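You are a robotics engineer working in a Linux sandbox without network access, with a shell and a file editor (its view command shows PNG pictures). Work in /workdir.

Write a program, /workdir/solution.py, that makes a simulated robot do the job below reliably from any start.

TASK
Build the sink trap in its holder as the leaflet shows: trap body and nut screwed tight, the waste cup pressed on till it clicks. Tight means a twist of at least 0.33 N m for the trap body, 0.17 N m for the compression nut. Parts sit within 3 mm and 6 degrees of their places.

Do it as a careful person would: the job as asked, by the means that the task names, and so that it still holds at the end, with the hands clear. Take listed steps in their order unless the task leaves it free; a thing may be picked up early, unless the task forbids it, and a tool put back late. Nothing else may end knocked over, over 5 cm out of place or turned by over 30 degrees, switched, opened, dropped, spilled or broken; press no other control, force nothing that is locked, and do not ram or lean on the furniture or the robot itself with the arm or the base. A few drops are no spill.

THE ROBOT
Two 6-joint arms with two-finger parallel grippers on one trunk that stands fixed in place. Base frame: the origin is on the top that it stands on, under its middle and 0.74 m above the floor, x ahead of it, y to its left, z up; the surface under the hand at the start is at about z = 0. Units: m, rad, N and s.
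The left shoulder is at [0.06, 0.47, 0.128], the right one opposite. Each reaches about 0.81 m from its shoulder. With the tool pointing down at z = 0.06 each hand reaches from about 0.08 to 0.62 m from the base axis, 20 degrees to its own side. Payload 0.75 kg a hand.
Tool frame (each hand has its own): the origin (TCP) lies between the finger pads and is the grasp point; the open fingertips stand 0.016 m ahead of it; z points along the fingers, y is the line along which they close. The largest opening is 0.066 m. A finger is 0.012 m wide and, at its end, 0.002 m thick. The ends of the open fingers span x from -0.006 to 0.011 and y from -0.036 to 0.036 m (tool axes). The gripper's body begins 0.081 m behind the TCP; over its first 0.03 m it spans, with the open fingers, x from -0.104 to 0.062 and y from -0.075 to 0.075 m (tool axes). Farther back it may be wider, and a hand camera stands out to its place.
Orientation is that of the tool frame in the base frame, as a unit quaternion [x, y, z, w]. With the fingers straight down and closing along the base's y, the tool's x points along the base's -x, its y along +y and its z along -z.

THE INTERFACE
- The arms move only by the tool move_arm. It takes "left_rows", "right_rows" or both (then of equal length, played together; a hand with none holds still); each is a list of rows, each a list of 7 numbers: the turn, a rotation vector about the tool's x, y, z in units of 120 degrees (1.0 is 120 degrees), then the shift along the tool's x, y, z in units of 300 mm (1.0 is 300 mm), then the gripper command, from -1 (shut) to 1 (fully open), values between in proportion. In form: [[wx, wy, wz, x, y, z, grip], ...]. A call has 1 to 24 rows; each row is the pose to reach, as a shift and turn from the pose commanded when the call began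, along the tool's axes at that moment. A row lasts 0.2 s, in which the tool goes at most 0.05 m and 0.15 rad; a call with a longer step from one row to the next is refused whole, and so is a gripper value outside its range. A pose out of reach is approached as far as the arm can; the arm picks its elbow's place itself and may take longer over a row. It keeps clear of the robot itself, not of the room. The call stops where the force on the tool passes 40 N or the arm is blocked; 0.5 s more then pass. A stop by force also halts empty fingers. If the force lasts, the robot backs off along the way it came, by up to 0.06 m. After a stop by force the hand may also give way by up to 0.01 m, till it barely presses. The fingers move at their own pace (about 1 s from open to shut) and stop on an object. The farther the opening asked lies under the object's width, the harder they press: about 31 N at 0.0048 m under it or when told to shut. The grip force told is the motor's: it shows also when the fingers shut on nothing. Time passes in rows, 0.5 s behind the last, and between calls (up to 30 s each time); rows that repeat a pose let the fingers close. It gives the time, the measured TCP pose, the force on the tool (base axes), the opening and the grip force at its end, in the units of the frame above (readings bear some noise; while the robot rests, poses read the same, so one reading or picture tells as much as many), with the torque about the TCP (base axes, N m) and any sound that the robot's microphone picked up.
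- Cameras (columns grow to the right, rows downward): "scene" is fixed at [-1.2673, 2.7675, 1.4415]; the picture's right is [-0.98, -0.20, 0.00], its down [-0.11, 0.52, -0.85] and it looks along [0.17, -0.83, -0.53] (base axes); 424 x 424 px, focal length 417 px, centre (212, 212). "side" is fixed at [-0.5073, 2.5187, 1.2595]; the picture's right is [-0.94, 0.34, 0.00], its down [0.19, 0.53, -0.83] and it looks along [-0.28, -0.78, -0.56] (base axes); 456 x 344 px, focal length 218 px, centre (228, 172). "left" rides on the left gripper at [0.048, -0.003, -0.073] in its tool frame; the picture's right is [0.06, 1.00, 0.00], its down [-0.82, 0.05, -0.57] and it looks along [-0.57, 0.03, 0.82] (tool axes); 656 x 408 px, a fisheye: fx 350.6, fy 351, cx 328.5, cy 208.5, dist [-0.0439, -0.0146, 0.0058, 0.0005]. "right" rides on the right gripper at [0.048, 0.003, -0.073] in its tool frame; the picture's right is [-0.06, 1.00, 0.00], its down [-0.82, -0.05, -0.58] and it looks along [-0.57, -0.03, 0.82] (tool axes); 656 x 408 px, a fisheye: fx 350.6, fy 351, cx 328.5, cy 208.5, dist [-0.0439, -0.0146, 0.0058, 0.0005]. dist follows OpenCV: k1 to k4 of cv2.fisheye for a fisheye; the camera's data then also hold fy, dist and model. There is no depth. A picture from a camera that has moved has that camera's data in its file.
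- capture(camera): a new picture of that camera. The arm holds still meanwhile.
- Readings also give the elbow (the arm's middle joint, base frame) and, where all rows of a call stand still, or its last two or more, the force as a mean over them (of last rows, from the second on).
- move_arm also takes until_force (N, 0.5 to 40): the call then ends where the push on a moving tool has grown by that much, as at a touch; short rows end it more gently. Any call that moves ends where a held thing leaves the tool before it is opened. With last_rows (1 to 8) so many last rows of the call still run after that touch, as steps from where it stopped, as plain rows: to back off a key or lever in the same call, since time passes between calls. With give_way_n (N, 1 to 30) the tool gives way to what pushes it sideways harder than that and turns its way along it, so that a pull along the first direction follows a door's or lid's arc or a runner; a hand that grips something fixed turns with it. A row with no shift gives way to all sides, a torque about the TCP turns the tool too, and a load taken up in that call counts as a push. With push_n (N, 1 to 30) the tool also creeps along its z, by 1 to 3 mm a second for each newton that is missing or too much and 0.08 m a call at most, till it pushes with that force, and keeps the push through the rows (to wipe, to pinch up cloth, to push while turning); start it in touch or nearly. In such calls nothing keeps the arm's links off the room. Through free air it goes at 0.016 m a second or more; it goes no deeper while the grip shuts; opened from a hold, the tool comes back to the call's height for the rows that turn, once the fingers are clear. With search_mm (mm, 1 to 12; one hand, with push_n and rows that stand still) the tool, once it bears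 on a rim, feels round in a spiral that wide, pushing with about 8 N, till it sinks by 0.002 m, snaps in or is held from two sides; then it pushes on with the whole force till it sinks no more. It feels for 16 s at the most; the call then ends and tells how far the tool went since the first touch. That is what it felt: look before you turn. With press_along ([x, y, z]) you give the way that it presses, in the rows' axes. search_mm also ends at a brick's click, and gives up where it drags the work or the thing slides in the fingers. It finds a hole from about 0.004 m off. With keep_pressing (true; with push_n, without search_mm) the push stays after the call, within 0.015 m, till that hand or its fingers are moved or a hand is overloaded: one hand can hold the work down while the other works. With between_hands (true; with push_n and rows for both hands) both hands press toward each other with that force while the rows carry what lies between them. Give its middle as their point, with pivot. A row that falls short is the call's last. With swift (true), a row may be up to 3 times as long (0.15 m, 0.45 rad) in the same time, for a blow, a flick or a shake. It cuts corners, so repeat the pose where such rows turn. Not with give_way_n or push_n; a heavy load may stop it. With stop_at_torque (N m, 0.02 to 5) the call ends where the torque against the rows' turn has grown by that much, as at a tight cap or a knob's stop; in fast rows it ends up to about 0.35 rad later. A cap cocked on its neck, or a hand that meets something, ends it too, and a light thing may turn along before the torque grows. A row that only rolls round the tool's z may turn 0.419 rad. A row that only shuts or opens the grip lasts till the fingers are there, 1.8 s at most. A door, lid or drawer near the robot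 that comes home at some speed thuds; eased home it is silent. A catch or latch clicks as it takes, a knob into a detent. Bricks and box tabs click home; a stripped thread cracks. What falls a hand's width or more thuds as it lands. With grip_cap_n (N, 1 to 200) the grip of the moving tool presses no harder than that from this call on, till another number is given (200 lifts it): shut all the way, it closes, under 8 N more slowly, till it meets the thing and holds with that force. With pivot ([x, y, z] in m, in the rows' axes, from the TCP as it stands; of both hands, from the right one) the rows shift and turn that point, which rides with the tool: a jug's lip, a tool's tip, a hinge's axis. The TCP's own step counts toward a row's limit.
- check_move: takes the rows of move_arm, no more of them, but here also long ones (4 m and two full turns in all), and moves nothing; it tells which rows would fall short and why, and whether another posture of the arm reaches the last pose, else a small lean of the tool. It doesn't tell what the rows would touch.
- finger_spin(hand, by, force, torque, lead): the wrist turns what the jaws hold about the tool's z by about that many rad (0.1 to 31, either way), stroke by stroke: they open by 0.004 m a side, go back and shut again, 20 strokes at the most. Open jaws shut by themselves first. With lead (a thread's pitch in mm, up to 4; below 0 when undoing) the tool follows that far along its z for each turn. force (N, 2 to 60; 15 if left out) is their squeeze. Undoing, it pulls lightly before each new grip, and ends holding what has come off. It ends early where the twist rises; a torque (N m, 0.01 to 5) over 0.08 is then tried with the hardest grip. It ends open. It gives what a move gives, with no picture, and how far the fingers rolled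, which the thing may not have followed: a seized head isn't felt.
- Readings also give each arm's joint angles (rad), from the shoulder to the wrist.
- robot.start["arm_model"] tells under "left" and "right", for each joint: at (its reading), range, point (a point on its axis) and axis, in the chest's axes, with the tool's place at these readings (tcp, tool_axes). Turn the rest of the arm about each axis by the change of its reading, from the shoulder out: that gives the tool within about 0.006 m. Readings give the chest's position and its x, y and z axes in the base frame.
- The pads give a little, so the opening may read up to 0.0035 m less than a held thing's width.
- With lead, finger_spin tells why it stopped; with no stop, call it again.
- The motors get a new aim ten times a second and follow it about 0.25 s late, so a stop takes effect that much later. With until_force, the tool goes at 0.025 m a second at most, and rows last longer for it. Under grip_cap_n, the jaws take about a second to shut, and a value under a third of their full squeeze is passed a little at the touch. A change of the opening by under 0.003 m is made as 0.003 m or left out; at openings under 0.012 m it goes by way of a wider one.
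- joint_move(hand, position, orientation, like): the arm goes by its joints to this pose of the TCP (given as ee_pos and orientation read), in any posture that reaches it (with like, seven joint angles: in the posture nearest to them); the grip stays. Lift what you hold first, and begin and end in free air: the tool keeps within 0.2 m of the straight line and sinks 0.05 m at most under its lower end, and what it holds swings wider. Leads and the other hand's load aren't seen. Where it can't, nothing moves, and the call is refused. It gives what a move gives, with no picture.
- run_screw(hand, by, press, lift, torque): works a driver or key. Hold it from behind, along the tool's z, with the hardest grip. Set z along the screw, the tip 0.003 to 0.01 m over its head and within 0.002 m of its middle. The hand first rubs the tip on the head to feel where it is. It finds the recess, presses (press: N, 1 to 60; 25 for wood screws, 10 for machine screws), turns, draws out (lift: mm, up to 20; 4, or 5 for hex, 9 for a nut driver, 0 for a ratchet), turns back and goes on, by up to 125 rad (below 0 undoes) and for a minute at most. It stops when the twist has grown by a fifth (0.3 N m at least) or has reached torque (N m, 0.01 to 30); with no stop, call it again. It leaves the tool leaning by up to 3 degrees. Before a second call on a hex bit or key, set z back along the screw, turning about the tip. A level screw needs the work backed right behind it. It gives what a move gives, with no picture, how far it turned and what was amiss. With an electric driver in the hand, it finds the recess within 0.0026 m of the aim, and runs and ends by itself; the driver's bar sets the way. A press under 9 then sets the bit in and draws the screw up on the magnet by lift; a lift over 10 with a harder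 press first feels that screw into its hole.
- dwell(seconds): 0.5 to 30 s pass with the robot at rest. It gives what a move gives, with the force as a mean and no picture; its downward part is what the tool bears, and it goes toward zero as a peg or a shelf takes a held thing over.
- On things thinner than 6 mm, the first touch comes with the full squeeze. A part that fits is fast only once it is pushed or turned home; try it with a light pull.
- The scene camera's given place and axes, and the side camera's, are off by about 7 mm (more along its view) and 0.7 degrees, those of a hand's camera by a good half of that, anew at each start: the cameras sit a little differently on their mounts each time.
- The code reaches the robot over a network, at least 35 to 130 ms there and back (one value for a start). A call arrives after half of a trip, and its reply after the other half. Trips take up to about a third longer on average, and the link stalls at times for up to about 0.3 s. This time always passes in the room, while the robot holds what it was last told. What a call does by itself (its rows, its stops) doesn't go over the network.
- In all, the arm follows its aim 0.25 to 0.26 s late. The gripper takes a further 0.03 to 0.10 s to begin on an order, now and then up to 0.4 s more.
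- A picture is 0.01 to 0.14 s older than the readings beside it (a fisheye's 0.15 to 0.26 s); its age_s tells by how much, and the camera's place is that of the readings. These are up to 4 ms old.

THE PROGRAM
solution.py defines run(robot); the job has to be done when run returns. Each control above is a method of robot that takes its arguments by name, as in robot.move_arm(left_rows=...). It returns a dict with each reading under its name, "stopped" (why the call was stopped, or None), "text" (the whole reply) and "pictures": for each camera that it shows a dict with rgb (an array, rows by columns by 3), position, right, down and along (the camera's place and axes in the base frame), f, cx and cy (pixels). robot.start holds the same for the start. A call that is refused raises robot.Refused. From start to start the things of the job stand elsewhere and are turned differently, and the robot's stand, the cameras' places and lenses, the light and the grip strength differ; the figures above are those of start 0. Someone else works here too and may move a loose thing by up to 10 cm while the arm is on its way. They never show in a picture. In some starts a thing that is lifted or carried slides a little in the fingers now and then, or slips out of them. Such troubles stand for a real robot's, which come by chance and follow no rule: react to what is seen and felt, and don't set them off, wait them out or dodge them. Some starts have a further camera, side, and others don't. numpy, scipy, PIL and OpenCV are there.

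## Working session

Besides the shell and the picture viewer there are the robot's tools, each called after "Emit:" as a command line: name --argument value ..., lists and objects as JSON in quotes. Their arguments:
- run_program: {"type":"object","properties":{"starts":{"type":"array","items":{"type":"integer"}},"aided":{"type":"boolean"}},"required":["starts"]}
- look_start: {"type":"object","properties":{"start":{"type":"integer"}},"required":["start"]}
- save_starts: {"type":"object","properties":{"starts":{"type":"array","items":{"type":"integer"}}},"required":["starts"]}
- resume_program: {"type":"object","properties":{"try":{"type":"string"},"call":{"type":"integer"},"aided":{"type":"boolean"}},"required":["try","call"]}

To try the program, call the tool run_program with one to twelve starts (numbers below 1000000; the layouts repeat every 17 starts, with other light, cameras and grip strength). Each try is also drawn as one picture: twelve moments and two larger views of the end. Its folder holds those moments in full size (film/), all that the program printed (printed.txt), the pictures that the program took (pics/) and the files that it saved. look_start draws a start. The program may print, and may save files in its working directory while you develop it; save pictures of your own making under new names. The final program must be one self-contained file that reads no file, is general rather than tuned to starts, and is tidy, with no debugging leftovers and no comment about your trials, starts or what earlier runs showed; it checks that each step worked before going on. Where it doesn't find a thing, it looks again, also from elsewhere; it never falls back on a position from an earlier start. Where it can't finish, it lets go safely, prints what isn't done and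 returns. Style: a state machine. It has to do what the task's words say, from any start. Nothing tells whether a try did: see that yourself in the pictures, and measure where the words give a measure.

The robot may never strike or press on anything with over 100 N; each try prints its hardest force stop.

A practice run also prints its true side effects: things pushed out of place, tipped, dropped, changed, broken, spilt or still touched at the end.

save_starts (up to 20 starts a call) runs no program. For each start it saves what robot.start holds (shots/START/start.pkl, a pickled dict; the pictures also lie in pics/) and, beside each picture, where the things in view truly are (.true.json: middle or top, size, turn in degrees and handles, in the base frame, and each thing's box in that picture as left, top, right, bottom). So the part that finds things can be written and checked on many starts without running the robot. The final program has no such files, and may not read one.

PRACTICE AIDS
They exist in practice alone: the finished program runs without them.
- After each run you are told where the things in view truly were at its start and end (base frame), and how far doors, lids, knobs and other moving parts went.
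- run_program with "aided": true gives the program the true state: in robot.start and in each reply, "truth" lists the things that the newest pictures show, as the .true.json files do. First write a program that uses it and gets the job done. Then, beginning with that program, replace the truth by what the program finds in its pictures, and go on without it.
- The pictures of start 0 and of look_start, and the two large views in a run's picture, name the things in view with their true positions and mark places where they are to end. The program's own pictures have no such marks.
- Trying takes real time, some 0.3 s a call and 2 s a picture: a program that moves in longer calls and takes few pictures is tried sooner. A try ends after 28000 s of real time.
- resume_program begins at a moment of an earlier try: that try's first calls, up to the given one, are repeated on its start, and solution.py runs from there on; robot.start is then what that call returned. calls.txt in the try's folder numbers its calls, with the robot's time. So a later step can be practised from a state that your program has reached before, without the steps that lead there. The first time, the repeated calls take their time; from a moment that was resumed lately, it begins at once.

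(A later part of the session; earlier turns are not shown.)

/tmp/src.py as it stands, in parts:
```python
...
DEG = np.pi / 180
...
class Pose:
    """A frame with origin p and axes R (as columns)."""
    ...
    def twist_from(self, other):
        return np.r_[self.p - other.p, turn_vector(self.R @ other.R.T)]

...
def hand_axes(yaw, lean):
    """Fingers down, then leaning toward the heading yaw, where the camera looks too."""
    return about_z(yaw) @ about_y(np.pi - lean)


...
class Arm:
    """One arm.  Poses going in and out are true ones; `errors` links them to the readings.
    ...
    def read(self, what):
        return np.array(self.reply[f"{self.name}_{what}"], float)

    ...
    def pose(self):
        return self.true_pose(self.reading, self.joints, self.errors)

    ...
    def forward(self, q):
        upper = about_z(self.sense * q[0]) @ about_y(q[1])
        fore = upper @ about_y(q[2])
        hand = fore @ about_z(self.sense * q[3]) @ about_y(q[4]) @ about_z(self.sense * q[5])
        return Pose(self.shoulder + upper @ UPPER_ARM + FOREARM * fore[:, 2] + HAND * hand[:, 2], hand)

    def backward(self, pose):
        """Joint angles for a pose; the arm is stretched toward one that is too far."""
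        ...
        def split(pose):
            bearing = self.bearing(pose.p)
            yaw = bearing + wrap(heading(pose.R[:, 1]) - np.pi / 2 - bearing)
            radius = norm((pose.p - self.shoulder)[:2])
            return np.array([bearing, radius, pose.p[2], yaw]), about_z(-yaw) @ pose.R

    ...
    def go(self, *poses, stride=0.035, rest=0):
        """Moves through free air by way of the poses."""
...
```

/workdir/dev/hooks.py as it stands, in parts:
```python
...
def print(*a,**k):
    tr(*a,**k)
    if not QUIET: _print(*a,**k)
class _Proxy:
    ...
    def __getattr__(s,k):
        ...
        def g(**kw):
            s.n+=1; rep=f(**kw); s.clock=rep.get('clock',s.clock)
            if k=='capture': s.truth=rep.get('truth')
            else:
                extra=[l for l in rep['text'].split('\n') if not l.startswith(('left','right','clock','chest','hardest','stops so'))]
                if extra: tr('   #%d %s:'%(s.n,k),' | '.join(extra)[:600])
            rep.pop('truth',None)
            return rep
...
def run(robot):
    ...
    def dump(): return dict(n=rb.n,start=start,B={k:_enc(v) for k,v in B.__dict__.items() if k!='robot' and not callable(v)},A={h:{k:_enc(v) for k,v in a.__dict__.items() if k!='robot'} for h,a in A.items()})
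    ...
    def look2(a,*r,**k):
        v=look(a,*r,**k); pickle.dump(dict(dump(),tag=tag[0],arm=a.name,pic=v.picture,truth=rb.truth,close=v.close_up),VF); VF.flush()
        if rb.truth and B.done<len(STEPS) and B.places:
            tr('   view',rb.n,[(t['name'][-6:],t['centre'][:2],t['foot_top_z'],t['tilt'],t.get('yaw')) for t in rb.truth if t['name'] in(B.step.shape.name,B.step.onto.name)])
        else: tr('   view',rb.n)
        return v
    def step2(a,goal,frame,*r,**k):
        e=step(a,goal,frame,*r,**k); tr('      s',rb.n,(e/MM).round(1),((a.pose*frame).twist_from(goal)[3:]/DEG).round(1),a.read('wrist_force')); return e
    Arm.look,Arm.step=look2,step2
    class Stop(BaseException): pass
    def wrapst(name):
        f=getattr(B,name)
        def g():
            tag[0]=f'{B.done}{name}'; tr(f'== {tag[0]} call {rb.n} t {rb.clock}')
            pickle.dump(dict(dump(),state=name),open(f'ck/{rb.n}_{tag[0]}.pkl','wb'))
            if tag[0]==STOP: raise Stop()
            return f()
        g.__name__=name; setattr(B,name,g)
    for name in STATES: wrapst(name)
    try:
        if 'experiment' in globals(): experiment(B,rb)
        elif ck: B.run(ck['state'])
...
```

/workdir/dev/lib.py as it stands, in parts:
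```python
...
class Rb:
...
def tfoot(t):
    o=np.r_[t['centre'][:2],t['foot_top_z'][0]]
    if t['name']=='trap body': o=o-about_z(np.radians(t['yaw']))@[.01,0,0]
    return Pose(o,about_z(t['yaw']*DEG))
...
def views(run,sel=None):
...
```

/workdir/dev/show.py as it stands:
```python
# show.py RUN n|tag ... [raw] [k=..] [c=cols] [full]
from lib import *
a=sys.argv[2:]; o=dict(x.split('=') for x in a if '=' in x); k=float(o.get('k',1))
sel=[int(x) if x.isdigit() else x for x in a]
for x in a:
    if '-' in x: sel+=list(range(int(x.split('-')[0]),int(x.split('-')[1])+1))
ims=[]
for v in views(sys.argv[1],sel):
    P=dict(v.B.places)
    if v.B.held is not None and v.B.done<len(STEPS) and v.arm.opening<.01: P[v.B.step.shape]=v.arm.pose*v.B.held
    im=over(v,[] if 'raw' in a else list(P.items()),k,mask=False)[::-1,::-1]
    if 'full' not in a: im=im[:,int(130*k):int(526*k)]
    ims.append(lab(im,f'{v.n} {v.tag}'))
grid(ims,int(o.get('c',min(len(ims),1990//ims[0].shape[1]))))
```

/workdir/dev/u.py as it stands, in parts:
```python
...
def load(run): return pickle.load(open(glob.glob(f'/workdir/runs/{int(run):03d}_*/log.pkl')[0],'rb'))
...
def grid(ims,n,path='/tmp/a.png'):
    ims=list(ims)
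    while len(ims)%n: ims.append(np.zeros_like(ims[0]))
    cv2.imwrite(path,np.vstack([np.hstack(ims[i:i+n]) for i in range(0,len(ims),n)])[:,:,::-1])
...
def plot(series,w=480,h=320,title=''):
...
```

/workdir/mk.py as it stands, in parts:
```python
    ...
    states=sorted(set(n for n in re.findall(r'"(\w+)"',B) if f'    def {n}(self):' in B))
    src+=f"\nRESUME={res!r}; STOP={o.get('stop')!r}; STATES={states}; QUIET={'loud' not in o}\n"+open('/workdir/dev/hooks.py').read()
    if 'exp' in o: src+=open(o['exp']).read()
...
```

View /workdir/runs/019_start11/film.png

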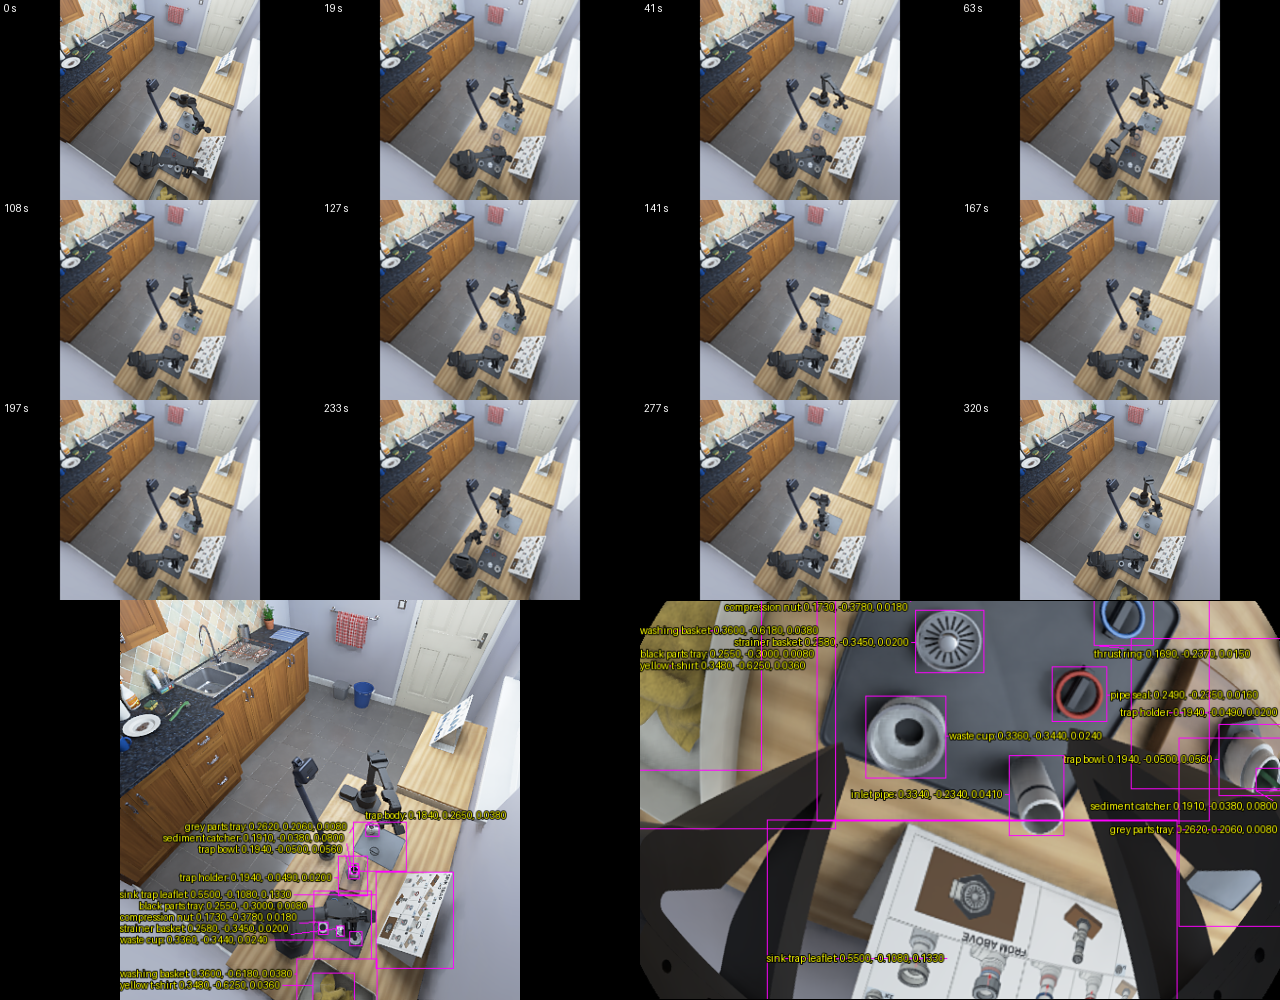

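```bash
cd /workdir/dev; cat > tv.py <<'P'
# tv.py RUN sel... : truth at views
from lib import *
a=sys.argv[2:]; names=[x for x in a if x.isalpha()]; sel=[]
for x in a:
    if '-' in x: sel+=list(range(int(x.split('-')[0]),int(x.split('-')[1])+1))
    elif x.isdigit(): sel.append(int(x))
for v in views(sys.argv[1],sel):
    print(v.n,v.tag,*['%s(%d,%d,%d-%d t%d y%d)'%(n[-6:],t['centre'][0]*1e3,t['centre'][1]*1e3,t['foot_top_z'][0]*1e3,t['foot_top_z'][1]*1e3,t['tilt'],t.get('yaw',0)) for n,t in v.T.items() if any(n.replace(' ','').endswith(k) for k in names)])
P
OMP_NUM_THREADS=1 python3 tv.py 019_start2 107-109 216-218 243-277 293-295 407-409 657-659 730-732 836-838 holder bowl body nut bowlseal; python3 show.py 019_start2 216-218 250 277 295 409 507-509 547-549 732 k=1
```

```text
107 0inspect holder(412,71,0-39 t0 y140) p bowl(412,72,25-87 t0 y-160) l seal(345,275,12-17 t0 y-90) p body(327,405,4-72 t0 y-131) on nut(260,-261,4-32 t0 y118)
109 0inspect holder(412,71,0-39 t0 y140) p bowl(412,72,25-87 t0 y-160) l seal(345,275,12-17 t0 y-90) p body(327,405,4-72 t0 y-131) on nut(260,-261,4-32 t0 y118)
216 2inspect holder(412,71,0-39 t0 y140) p bowl(413,72,25-87 t0 y-160) l seal(412,72,68-97 t18 y-118) p body(327,405,4-72 t0 y-131) on nut(260,-261,4-32 t0 y118)
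218 2inspect holder(412,71,0-39 t0 y140) p bowl(413,72,25-87 t0 y-160) l seal(412,72,68-97 t18 y-118) p body(327,405,4-72 t0 y-131) on nut(260,-261,4-32 t0 y118)
243 3align holder(412,71,0-39 t0 y140) p bowl(413,72,25-87 t0 y-160) l seal(412,72,68-97 t18 y-118) p body(399,70,103-173 t1 y-168) on nut(260,-261,4-32 t0 y118)
250 3align holder(412,71,0-39 t0 y140) p bowl(412,72,25-87 t0 y-160) l seal(411,72,76-93 t9 y-118) p body(404,70,90-158 t0 y-167) on nut(260,-261,4-32 t0 y118)
277 3insert holder(412,71,0-39 t0 y140) p bowl(412,71,25-87 t0 y-157) l seal(412,71,69-91 t12 y-114) p body(406,69,86-154 t0 y-162) on nut(260,-261,4-32 t0 y118)
293 3inspect holder(412,71,0-39 t0 y140) p bowl(413,72,25-87 t0 y-160) l seal(413,71,71-76 t0 y-117) p body(404,68,82-150 t0 y-159) on nut(260,-261,4-32 t0 y118)
295 3inspect holder(412,71,0-39 t0 y140) p bowl(413,72,25-87 t0 y-160) l seal(413,71,71-76 t0 y-117) p body(404,68,82-150 t0 y-159) on nut(260,-261,4-32 t0 y118)
407 3inspect holder(412,74,0-39 t0 y128) p bowl(412,74,25-87 t0 y-174) l seal(412,74,71-76 t0 y-133) p body(421,74,76-144 t0 y1) on nut(260,-261,4-32 t0 y118)
409 3inspect holder(412,74,0-39 t0 y128) p bowl(412,74,25-87 t0 y-174) l seal(412,74,71-76 t0 y-133) p body(421,74,76-144 t0 y1) on nut(260,-261,4-32 t0 y118)
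657 7inspect holder(412,74,0-39 t0 y128) p bowl(412,74,25-87 t0 y-173) l seal(412,74,71-76 t0 y-132) p body(421,74,76-144 t0 y1) on nut(412,74,140-167 t0 y-171)
659 7inspect holder(412,74,0-39 t0 y128) p bowl(412,74,25-87 t0 y-173) l seal(412,74,71-76 t0 y-132) p body(421,74,76-144 t0 y1) on nut(412,74,140-167 t0 y-171)
730 7inspect holder(411,76,0-39 t0 y124) p bowl(410,76,25-87 t0 y-178) l seal(411,76,71-76 t0 y-138) p body(420,75,76-144 t0 y-5) on nut(410,76,134-161 t0 y13)
732 7inspect holder(411,76,0-39 t0 y124) p bowl(410,76,25-87 t0 y-178) l seal(411,76,71-76 t0 y-138) p body(420,75,76-144 t0 y-5) on nut(410,76,134-161 t0 y13)
836 8inspect holder(411,76,0-39 t0 y124) p bowl(411,76,25-87 t0 y-178) l seal(411,76,71-76 t0 y-138) p body(420,75,76-144 t0 y-5) on nut(411,76,134-161 t0 y13)
838 8inspect holder(411,76,0-39 t0 y124) p bowl(411,76,25-87 t0 y-178) l seal(411,76,71-76 t0 y-138) p body(420,75,76-144 t0 y-5) on nut(411,76,134-161 t0 y13)
```

View /tmp/a.png

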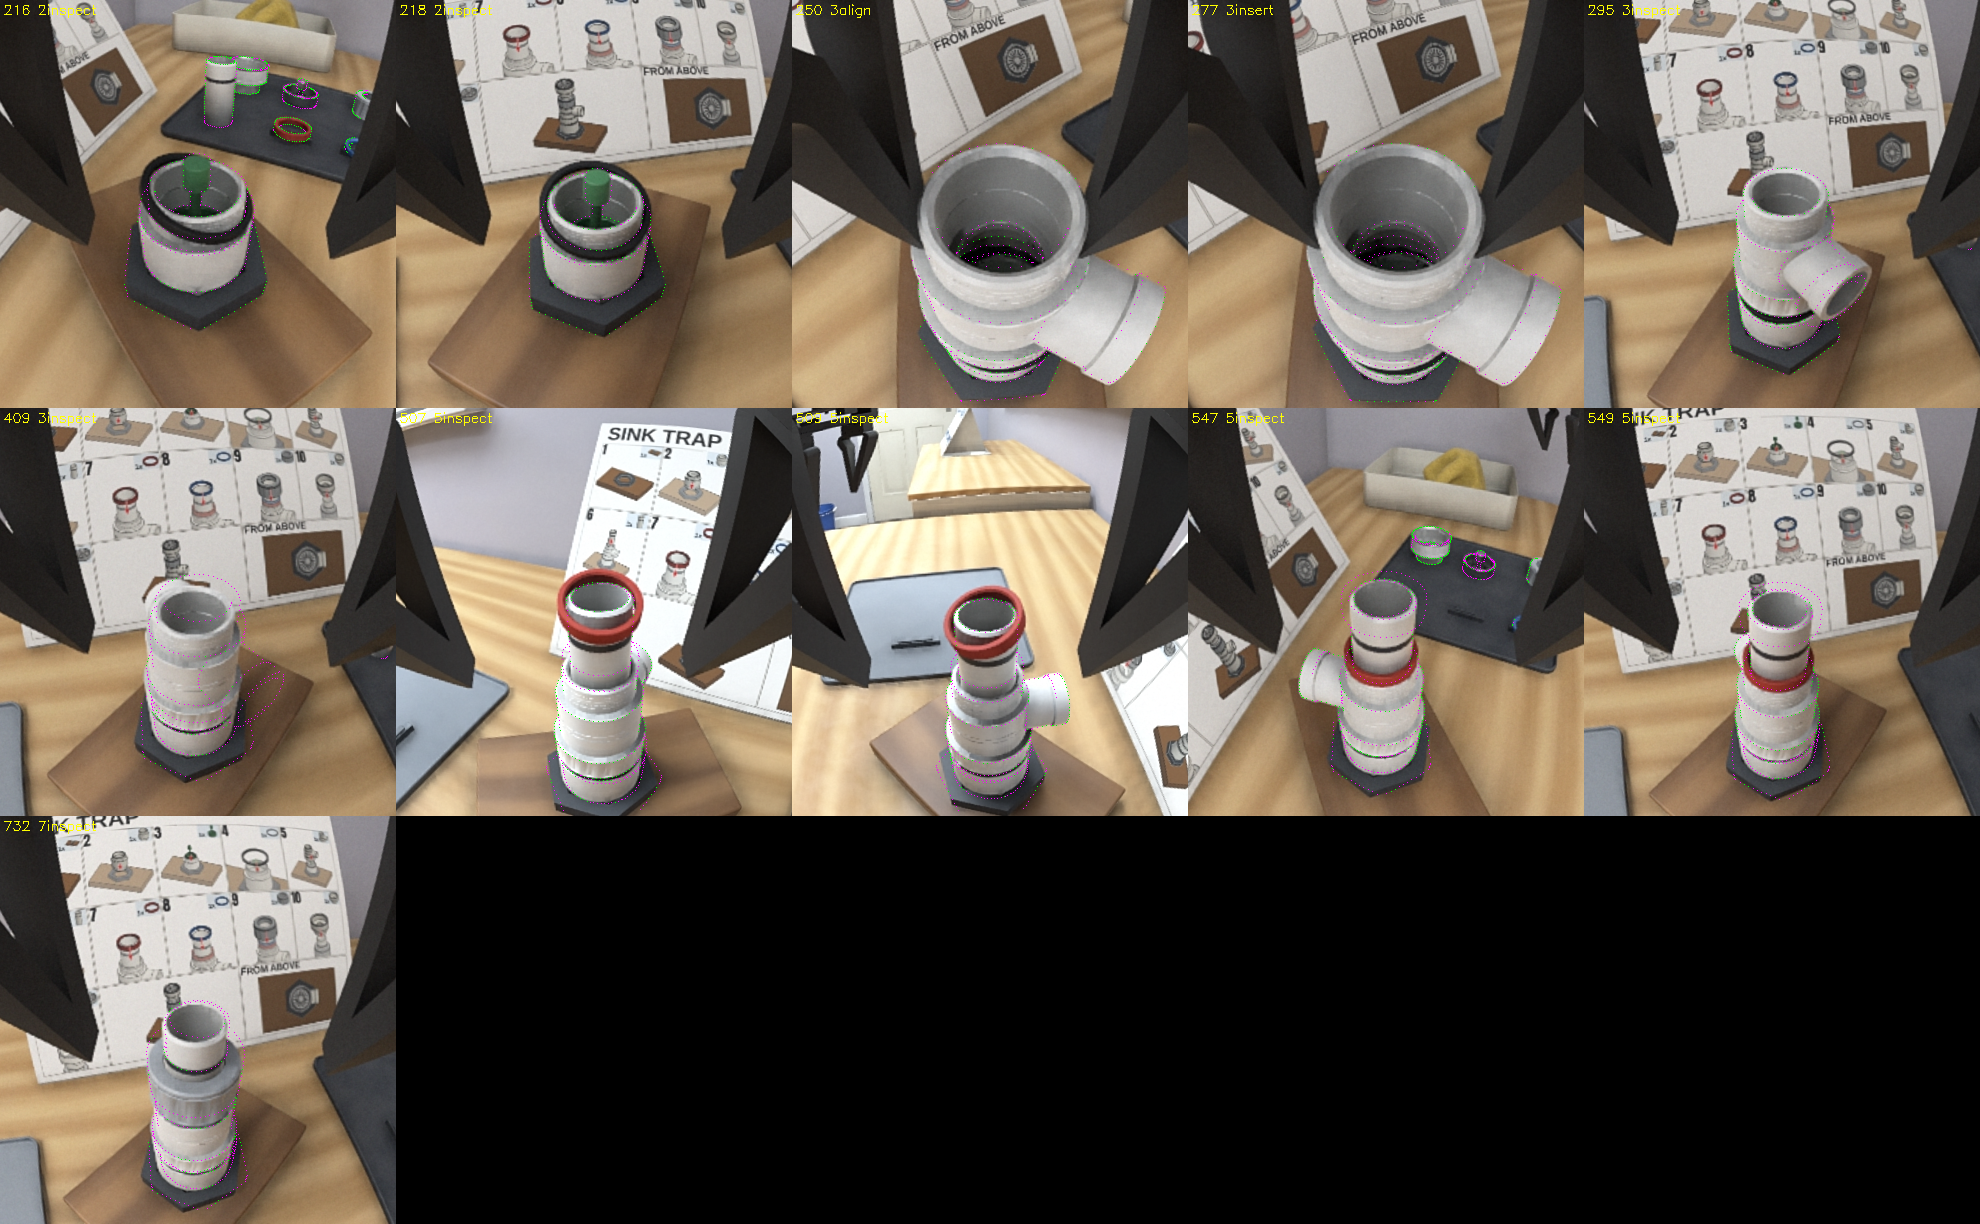

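```bash
cd /workdir; python3 - <<'P'
s=open('dev/hooks.py').read()
s=s.replace("if not l.startswith(('left','right','clock','chest','hardest','stops so'))","if not l.startswith(('left_','right_','left joints','right joints','clock','chest','hardest','stops so'))")
s=s.replace("    Arm.look,Arm.step=look2,step2\n","""    Arm.look,Arm.step=look2,step2
    play=Arm.play; MF=open('moves.pkl','wb')
    def play2(a,c,**k):
        r=play(a,c,**k); pickle.dump(dict(n=rb.n,t=rb.clock,tag=tag[0],arm=a.name,rows=len(c),qc=a.backward(a.command),q=a.backward(a.reading),qj=a.joints,p=a.pose.p,F=a.read('wrist_force'),T=a.read('wrist_torque'),gap=a.gap,drag=a.drag),MF); MF.flush(); return r
    Arm.play=play2
""")
open('dev/hooks.py','w').write(s)
open('dev/lib.py','a').write('''def moves(run):
    f=open(glob.glob(f'/workdir/runs/{run}*/moves.pkl')[0],'rb'); L=[]
    while 1:
        try: L.append(pickle.load(f))
        except EOFError: break
    return {k:np.array([d[k] for d in L]) for k in L[0]}
''')
P
cat > dev/x1.py <<'P'
def experiment(B,rb):
    a=B.arms[0]
    a.go(Pose([.36,.12,.2],hand_axes(-.8,0))); a.go(Pose([.36,.12,.16],hand_axes(-.8,0)))
    q=a.backward(a.command)
    for j,d,n in ((1,.15,20),(2,.1,16),(0,.05,12)):
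        for sgn in (1,-1,1):
            for k in range(n):
                q[j]+=sgn*d*DEG; a.play([a.forward(q)])
            for k in range(2): a.play([a.forward(q)]*20)
    for sgn in (1,-1,1,-1):
        rows=[]
        for k in range(12): q[5]+=sgn*8*DEG; rows.append(a.forward(q))
        a.play(rows)
P
./mk.py exp=dev/x1.py
```

```text
(no output)
```

Emit:
run_program --starts '[0]' --aided true

```text
start 0: the program ran to its end; ended at 207 s after 168 calls; force stops 0; side effects: none; picture: runs/020_start0/film.png
truly, at the start (base frame, m): trap holder middle [0.346, 0.06, 0.02], turned 132.0 degrees; trap bowl middle [0.364, 0.4, 0.035], turned -81.0 degrees; sediment catcher middle [0.382, 0.281, 0.034], turned -81.0 degrees; bowl seal middle [0.298, 0.268, 0.015], turned -81.0 degrees; inlet pipe middle [0.385, -0.15, 0.041], turned -90.0 degrees; pipe seal middle [0.3, -0.15, 0.016], turned -90.0 degrees; thrust ring middle [0.22, -0.15, 0.015], turned -90.0 degrees; strainer basket middle [0.307, -0.26, 0.02], turned -90.0 degrees; trap body middle [0.249, 0.405, 0.038], turned 146.0 degrees; compression nut middle [0.23, -0.26, 0.018], turned -90.0 degrees; waste cup middle [0.385, -0.26, 0.024], turned -90.0 degrees; grey parts tray middle [0.299, 0.329, 0.008], turned -81.0 degrees; black parts tray middle [0.305, -0.215, 0.008], turned -90.0 degrees; sink trap leaflet middle [0.598, 0.107, 0.133], turned -94.0 degrees
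truly, at the end (base frame, m): trap holder middle [0.346, 0.06, 0.02], turned 132.0 degrees; trap bowl middle [0.364, 0.4, 0.035], turned -81.0 degrees; sediment catcher middle [0.382, 0.281, 0.034], turned -81.0 degrees; bowl seal middle [0.298, 0.268, 0.015], turned -81.0 degrees; inlet pipe middle [0.385, -0.15, 0.041], turned -90.0 degrees; pipe seal middle [0.3, -0.15, 0.016], turned -90.0 degrees; thrust ring middle [0.22, -0.15, 0.015], turned -90.0 degrees; strainer basket middle [0.307, -0.26, 0.02], turned -90.0 degrees; trap body middle [0.249, 0.405, 0.038], turned 146.0 degrees; compression nut middle [0.23, -0.26, 0.018], turned -90.0 degrees; waste cup middle [0.385, -0.26, 0.024], turned -90.0 degrees; sink trap leaflet middle [0.598, 0.107, 0.133], turned -94.0 degrees; grey parts tray middle [0.299, 0.329, 0.008], turned -81.0 degrees; black parts tray middle [0.305, -0.215, 0.008], turned -90.0 degrees
END  168
```

```bash
cd /workdir/dev; OMP_NUM_THREADS=1 python3 -c "
from lib import *
M=moves('020'); ims=[]; n=M['n']
for j in (1,2,0,4):
    ims.append(plot([(n[1:],M['qc'][1:,j]/DEG),(n[1:],M['q'][1:,j]/DEG),(n[1:],M['qj'][1:,j]/DEG)],w=950,h=420,title='j%d'%j))
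grid(ims,2)"
```

```text
(no output)
```

View /tmp/a.png

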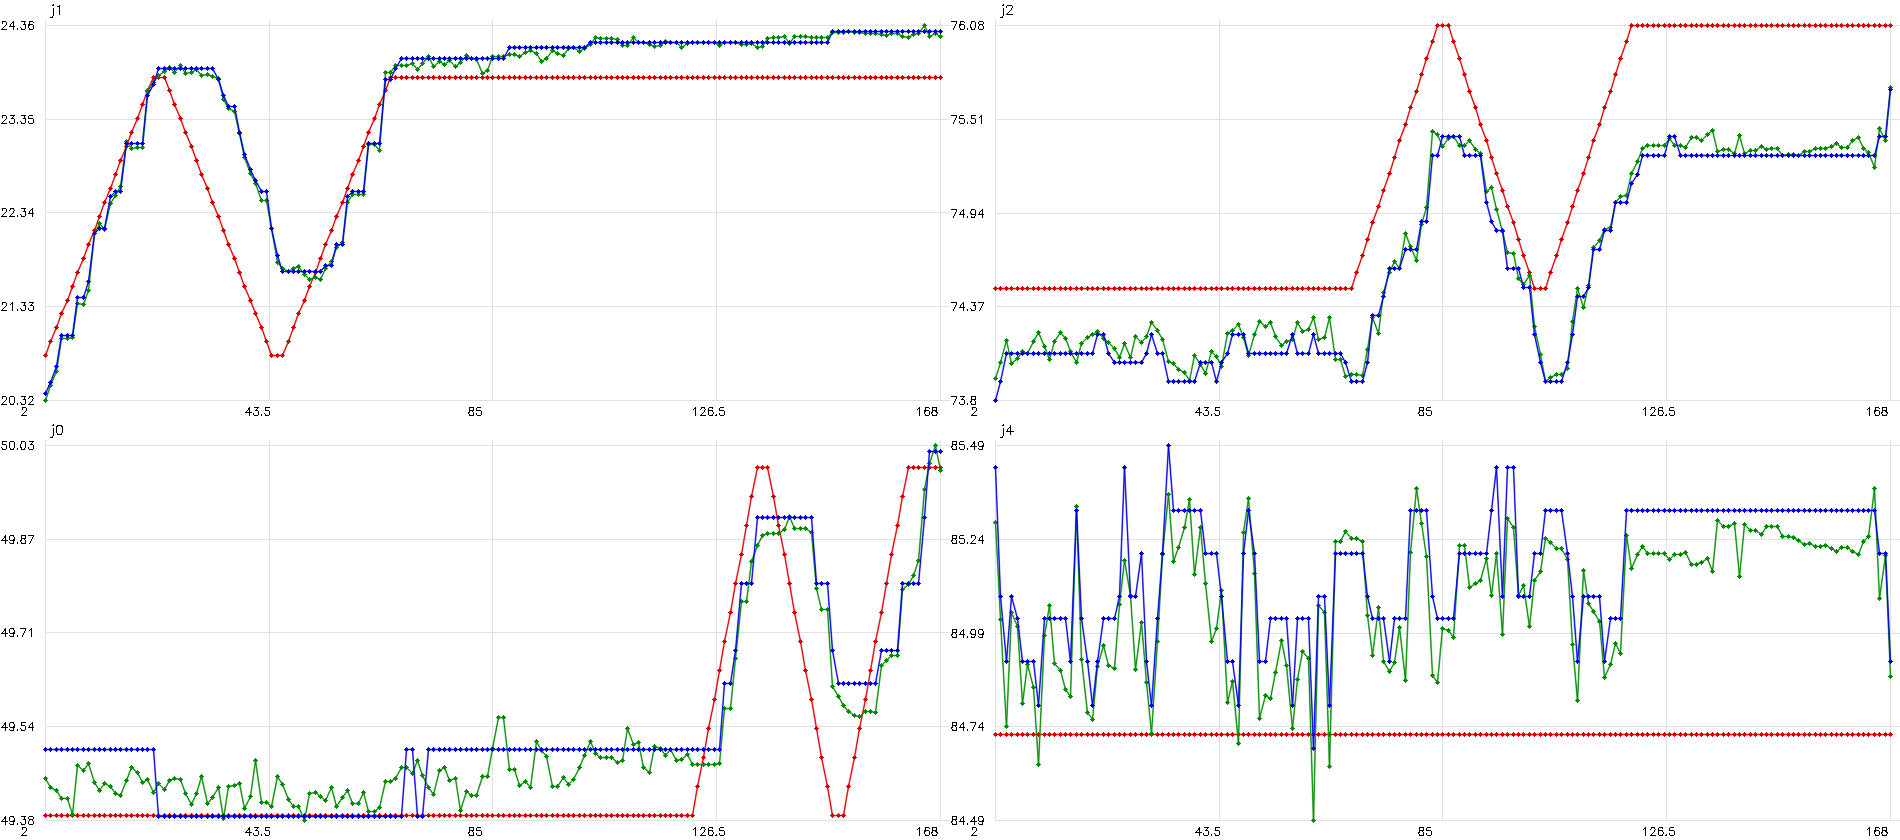

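```bash
cd /workdir/dev; OMP_NUM_THREADS=1 python3 -c "
from lib import *
import re
st=pickle.load(open('/workdir/shots/0/start.pkl','rb')); a=Arm(Rb(st),'left')
def jac(a,q): return np.array([a.forward(q+d*1e-5).twist_from(a.forward(q))/1e-5 for d in np.eye(6)]).T
M=moves('020'); n=M['n']; T=np.array([jac(a,q).T@np.r_[F,t] for q,F,t in zip(M['qj'],M['F'],M['T'])])
ims=[plot([(n,T[:,j]) for j in (0,1,2,4)],w=950,h=420,title='tau 0 1 2 4')]
S=[[],[],[]]
for v in views('019_start2',lambda d:d['n']>46):
    a=v.arm; J=jac(a,a.joints); w=np.r_[a.read('wrist_force'),a.read('wrist_torque')]; t=J.T@w
    S[0].append((v.n,w[2])); S[1].append((v.n,t[2]/J[2,2])); S[2].append((v.n,t[1]/J[2,1]))
ims.append(plot([np.array(s).T for s in S],w=950,h=420,title='Fz red, elbow green, shoulder blue'))
grid(ims,2)"
```

```text
(no output)
```

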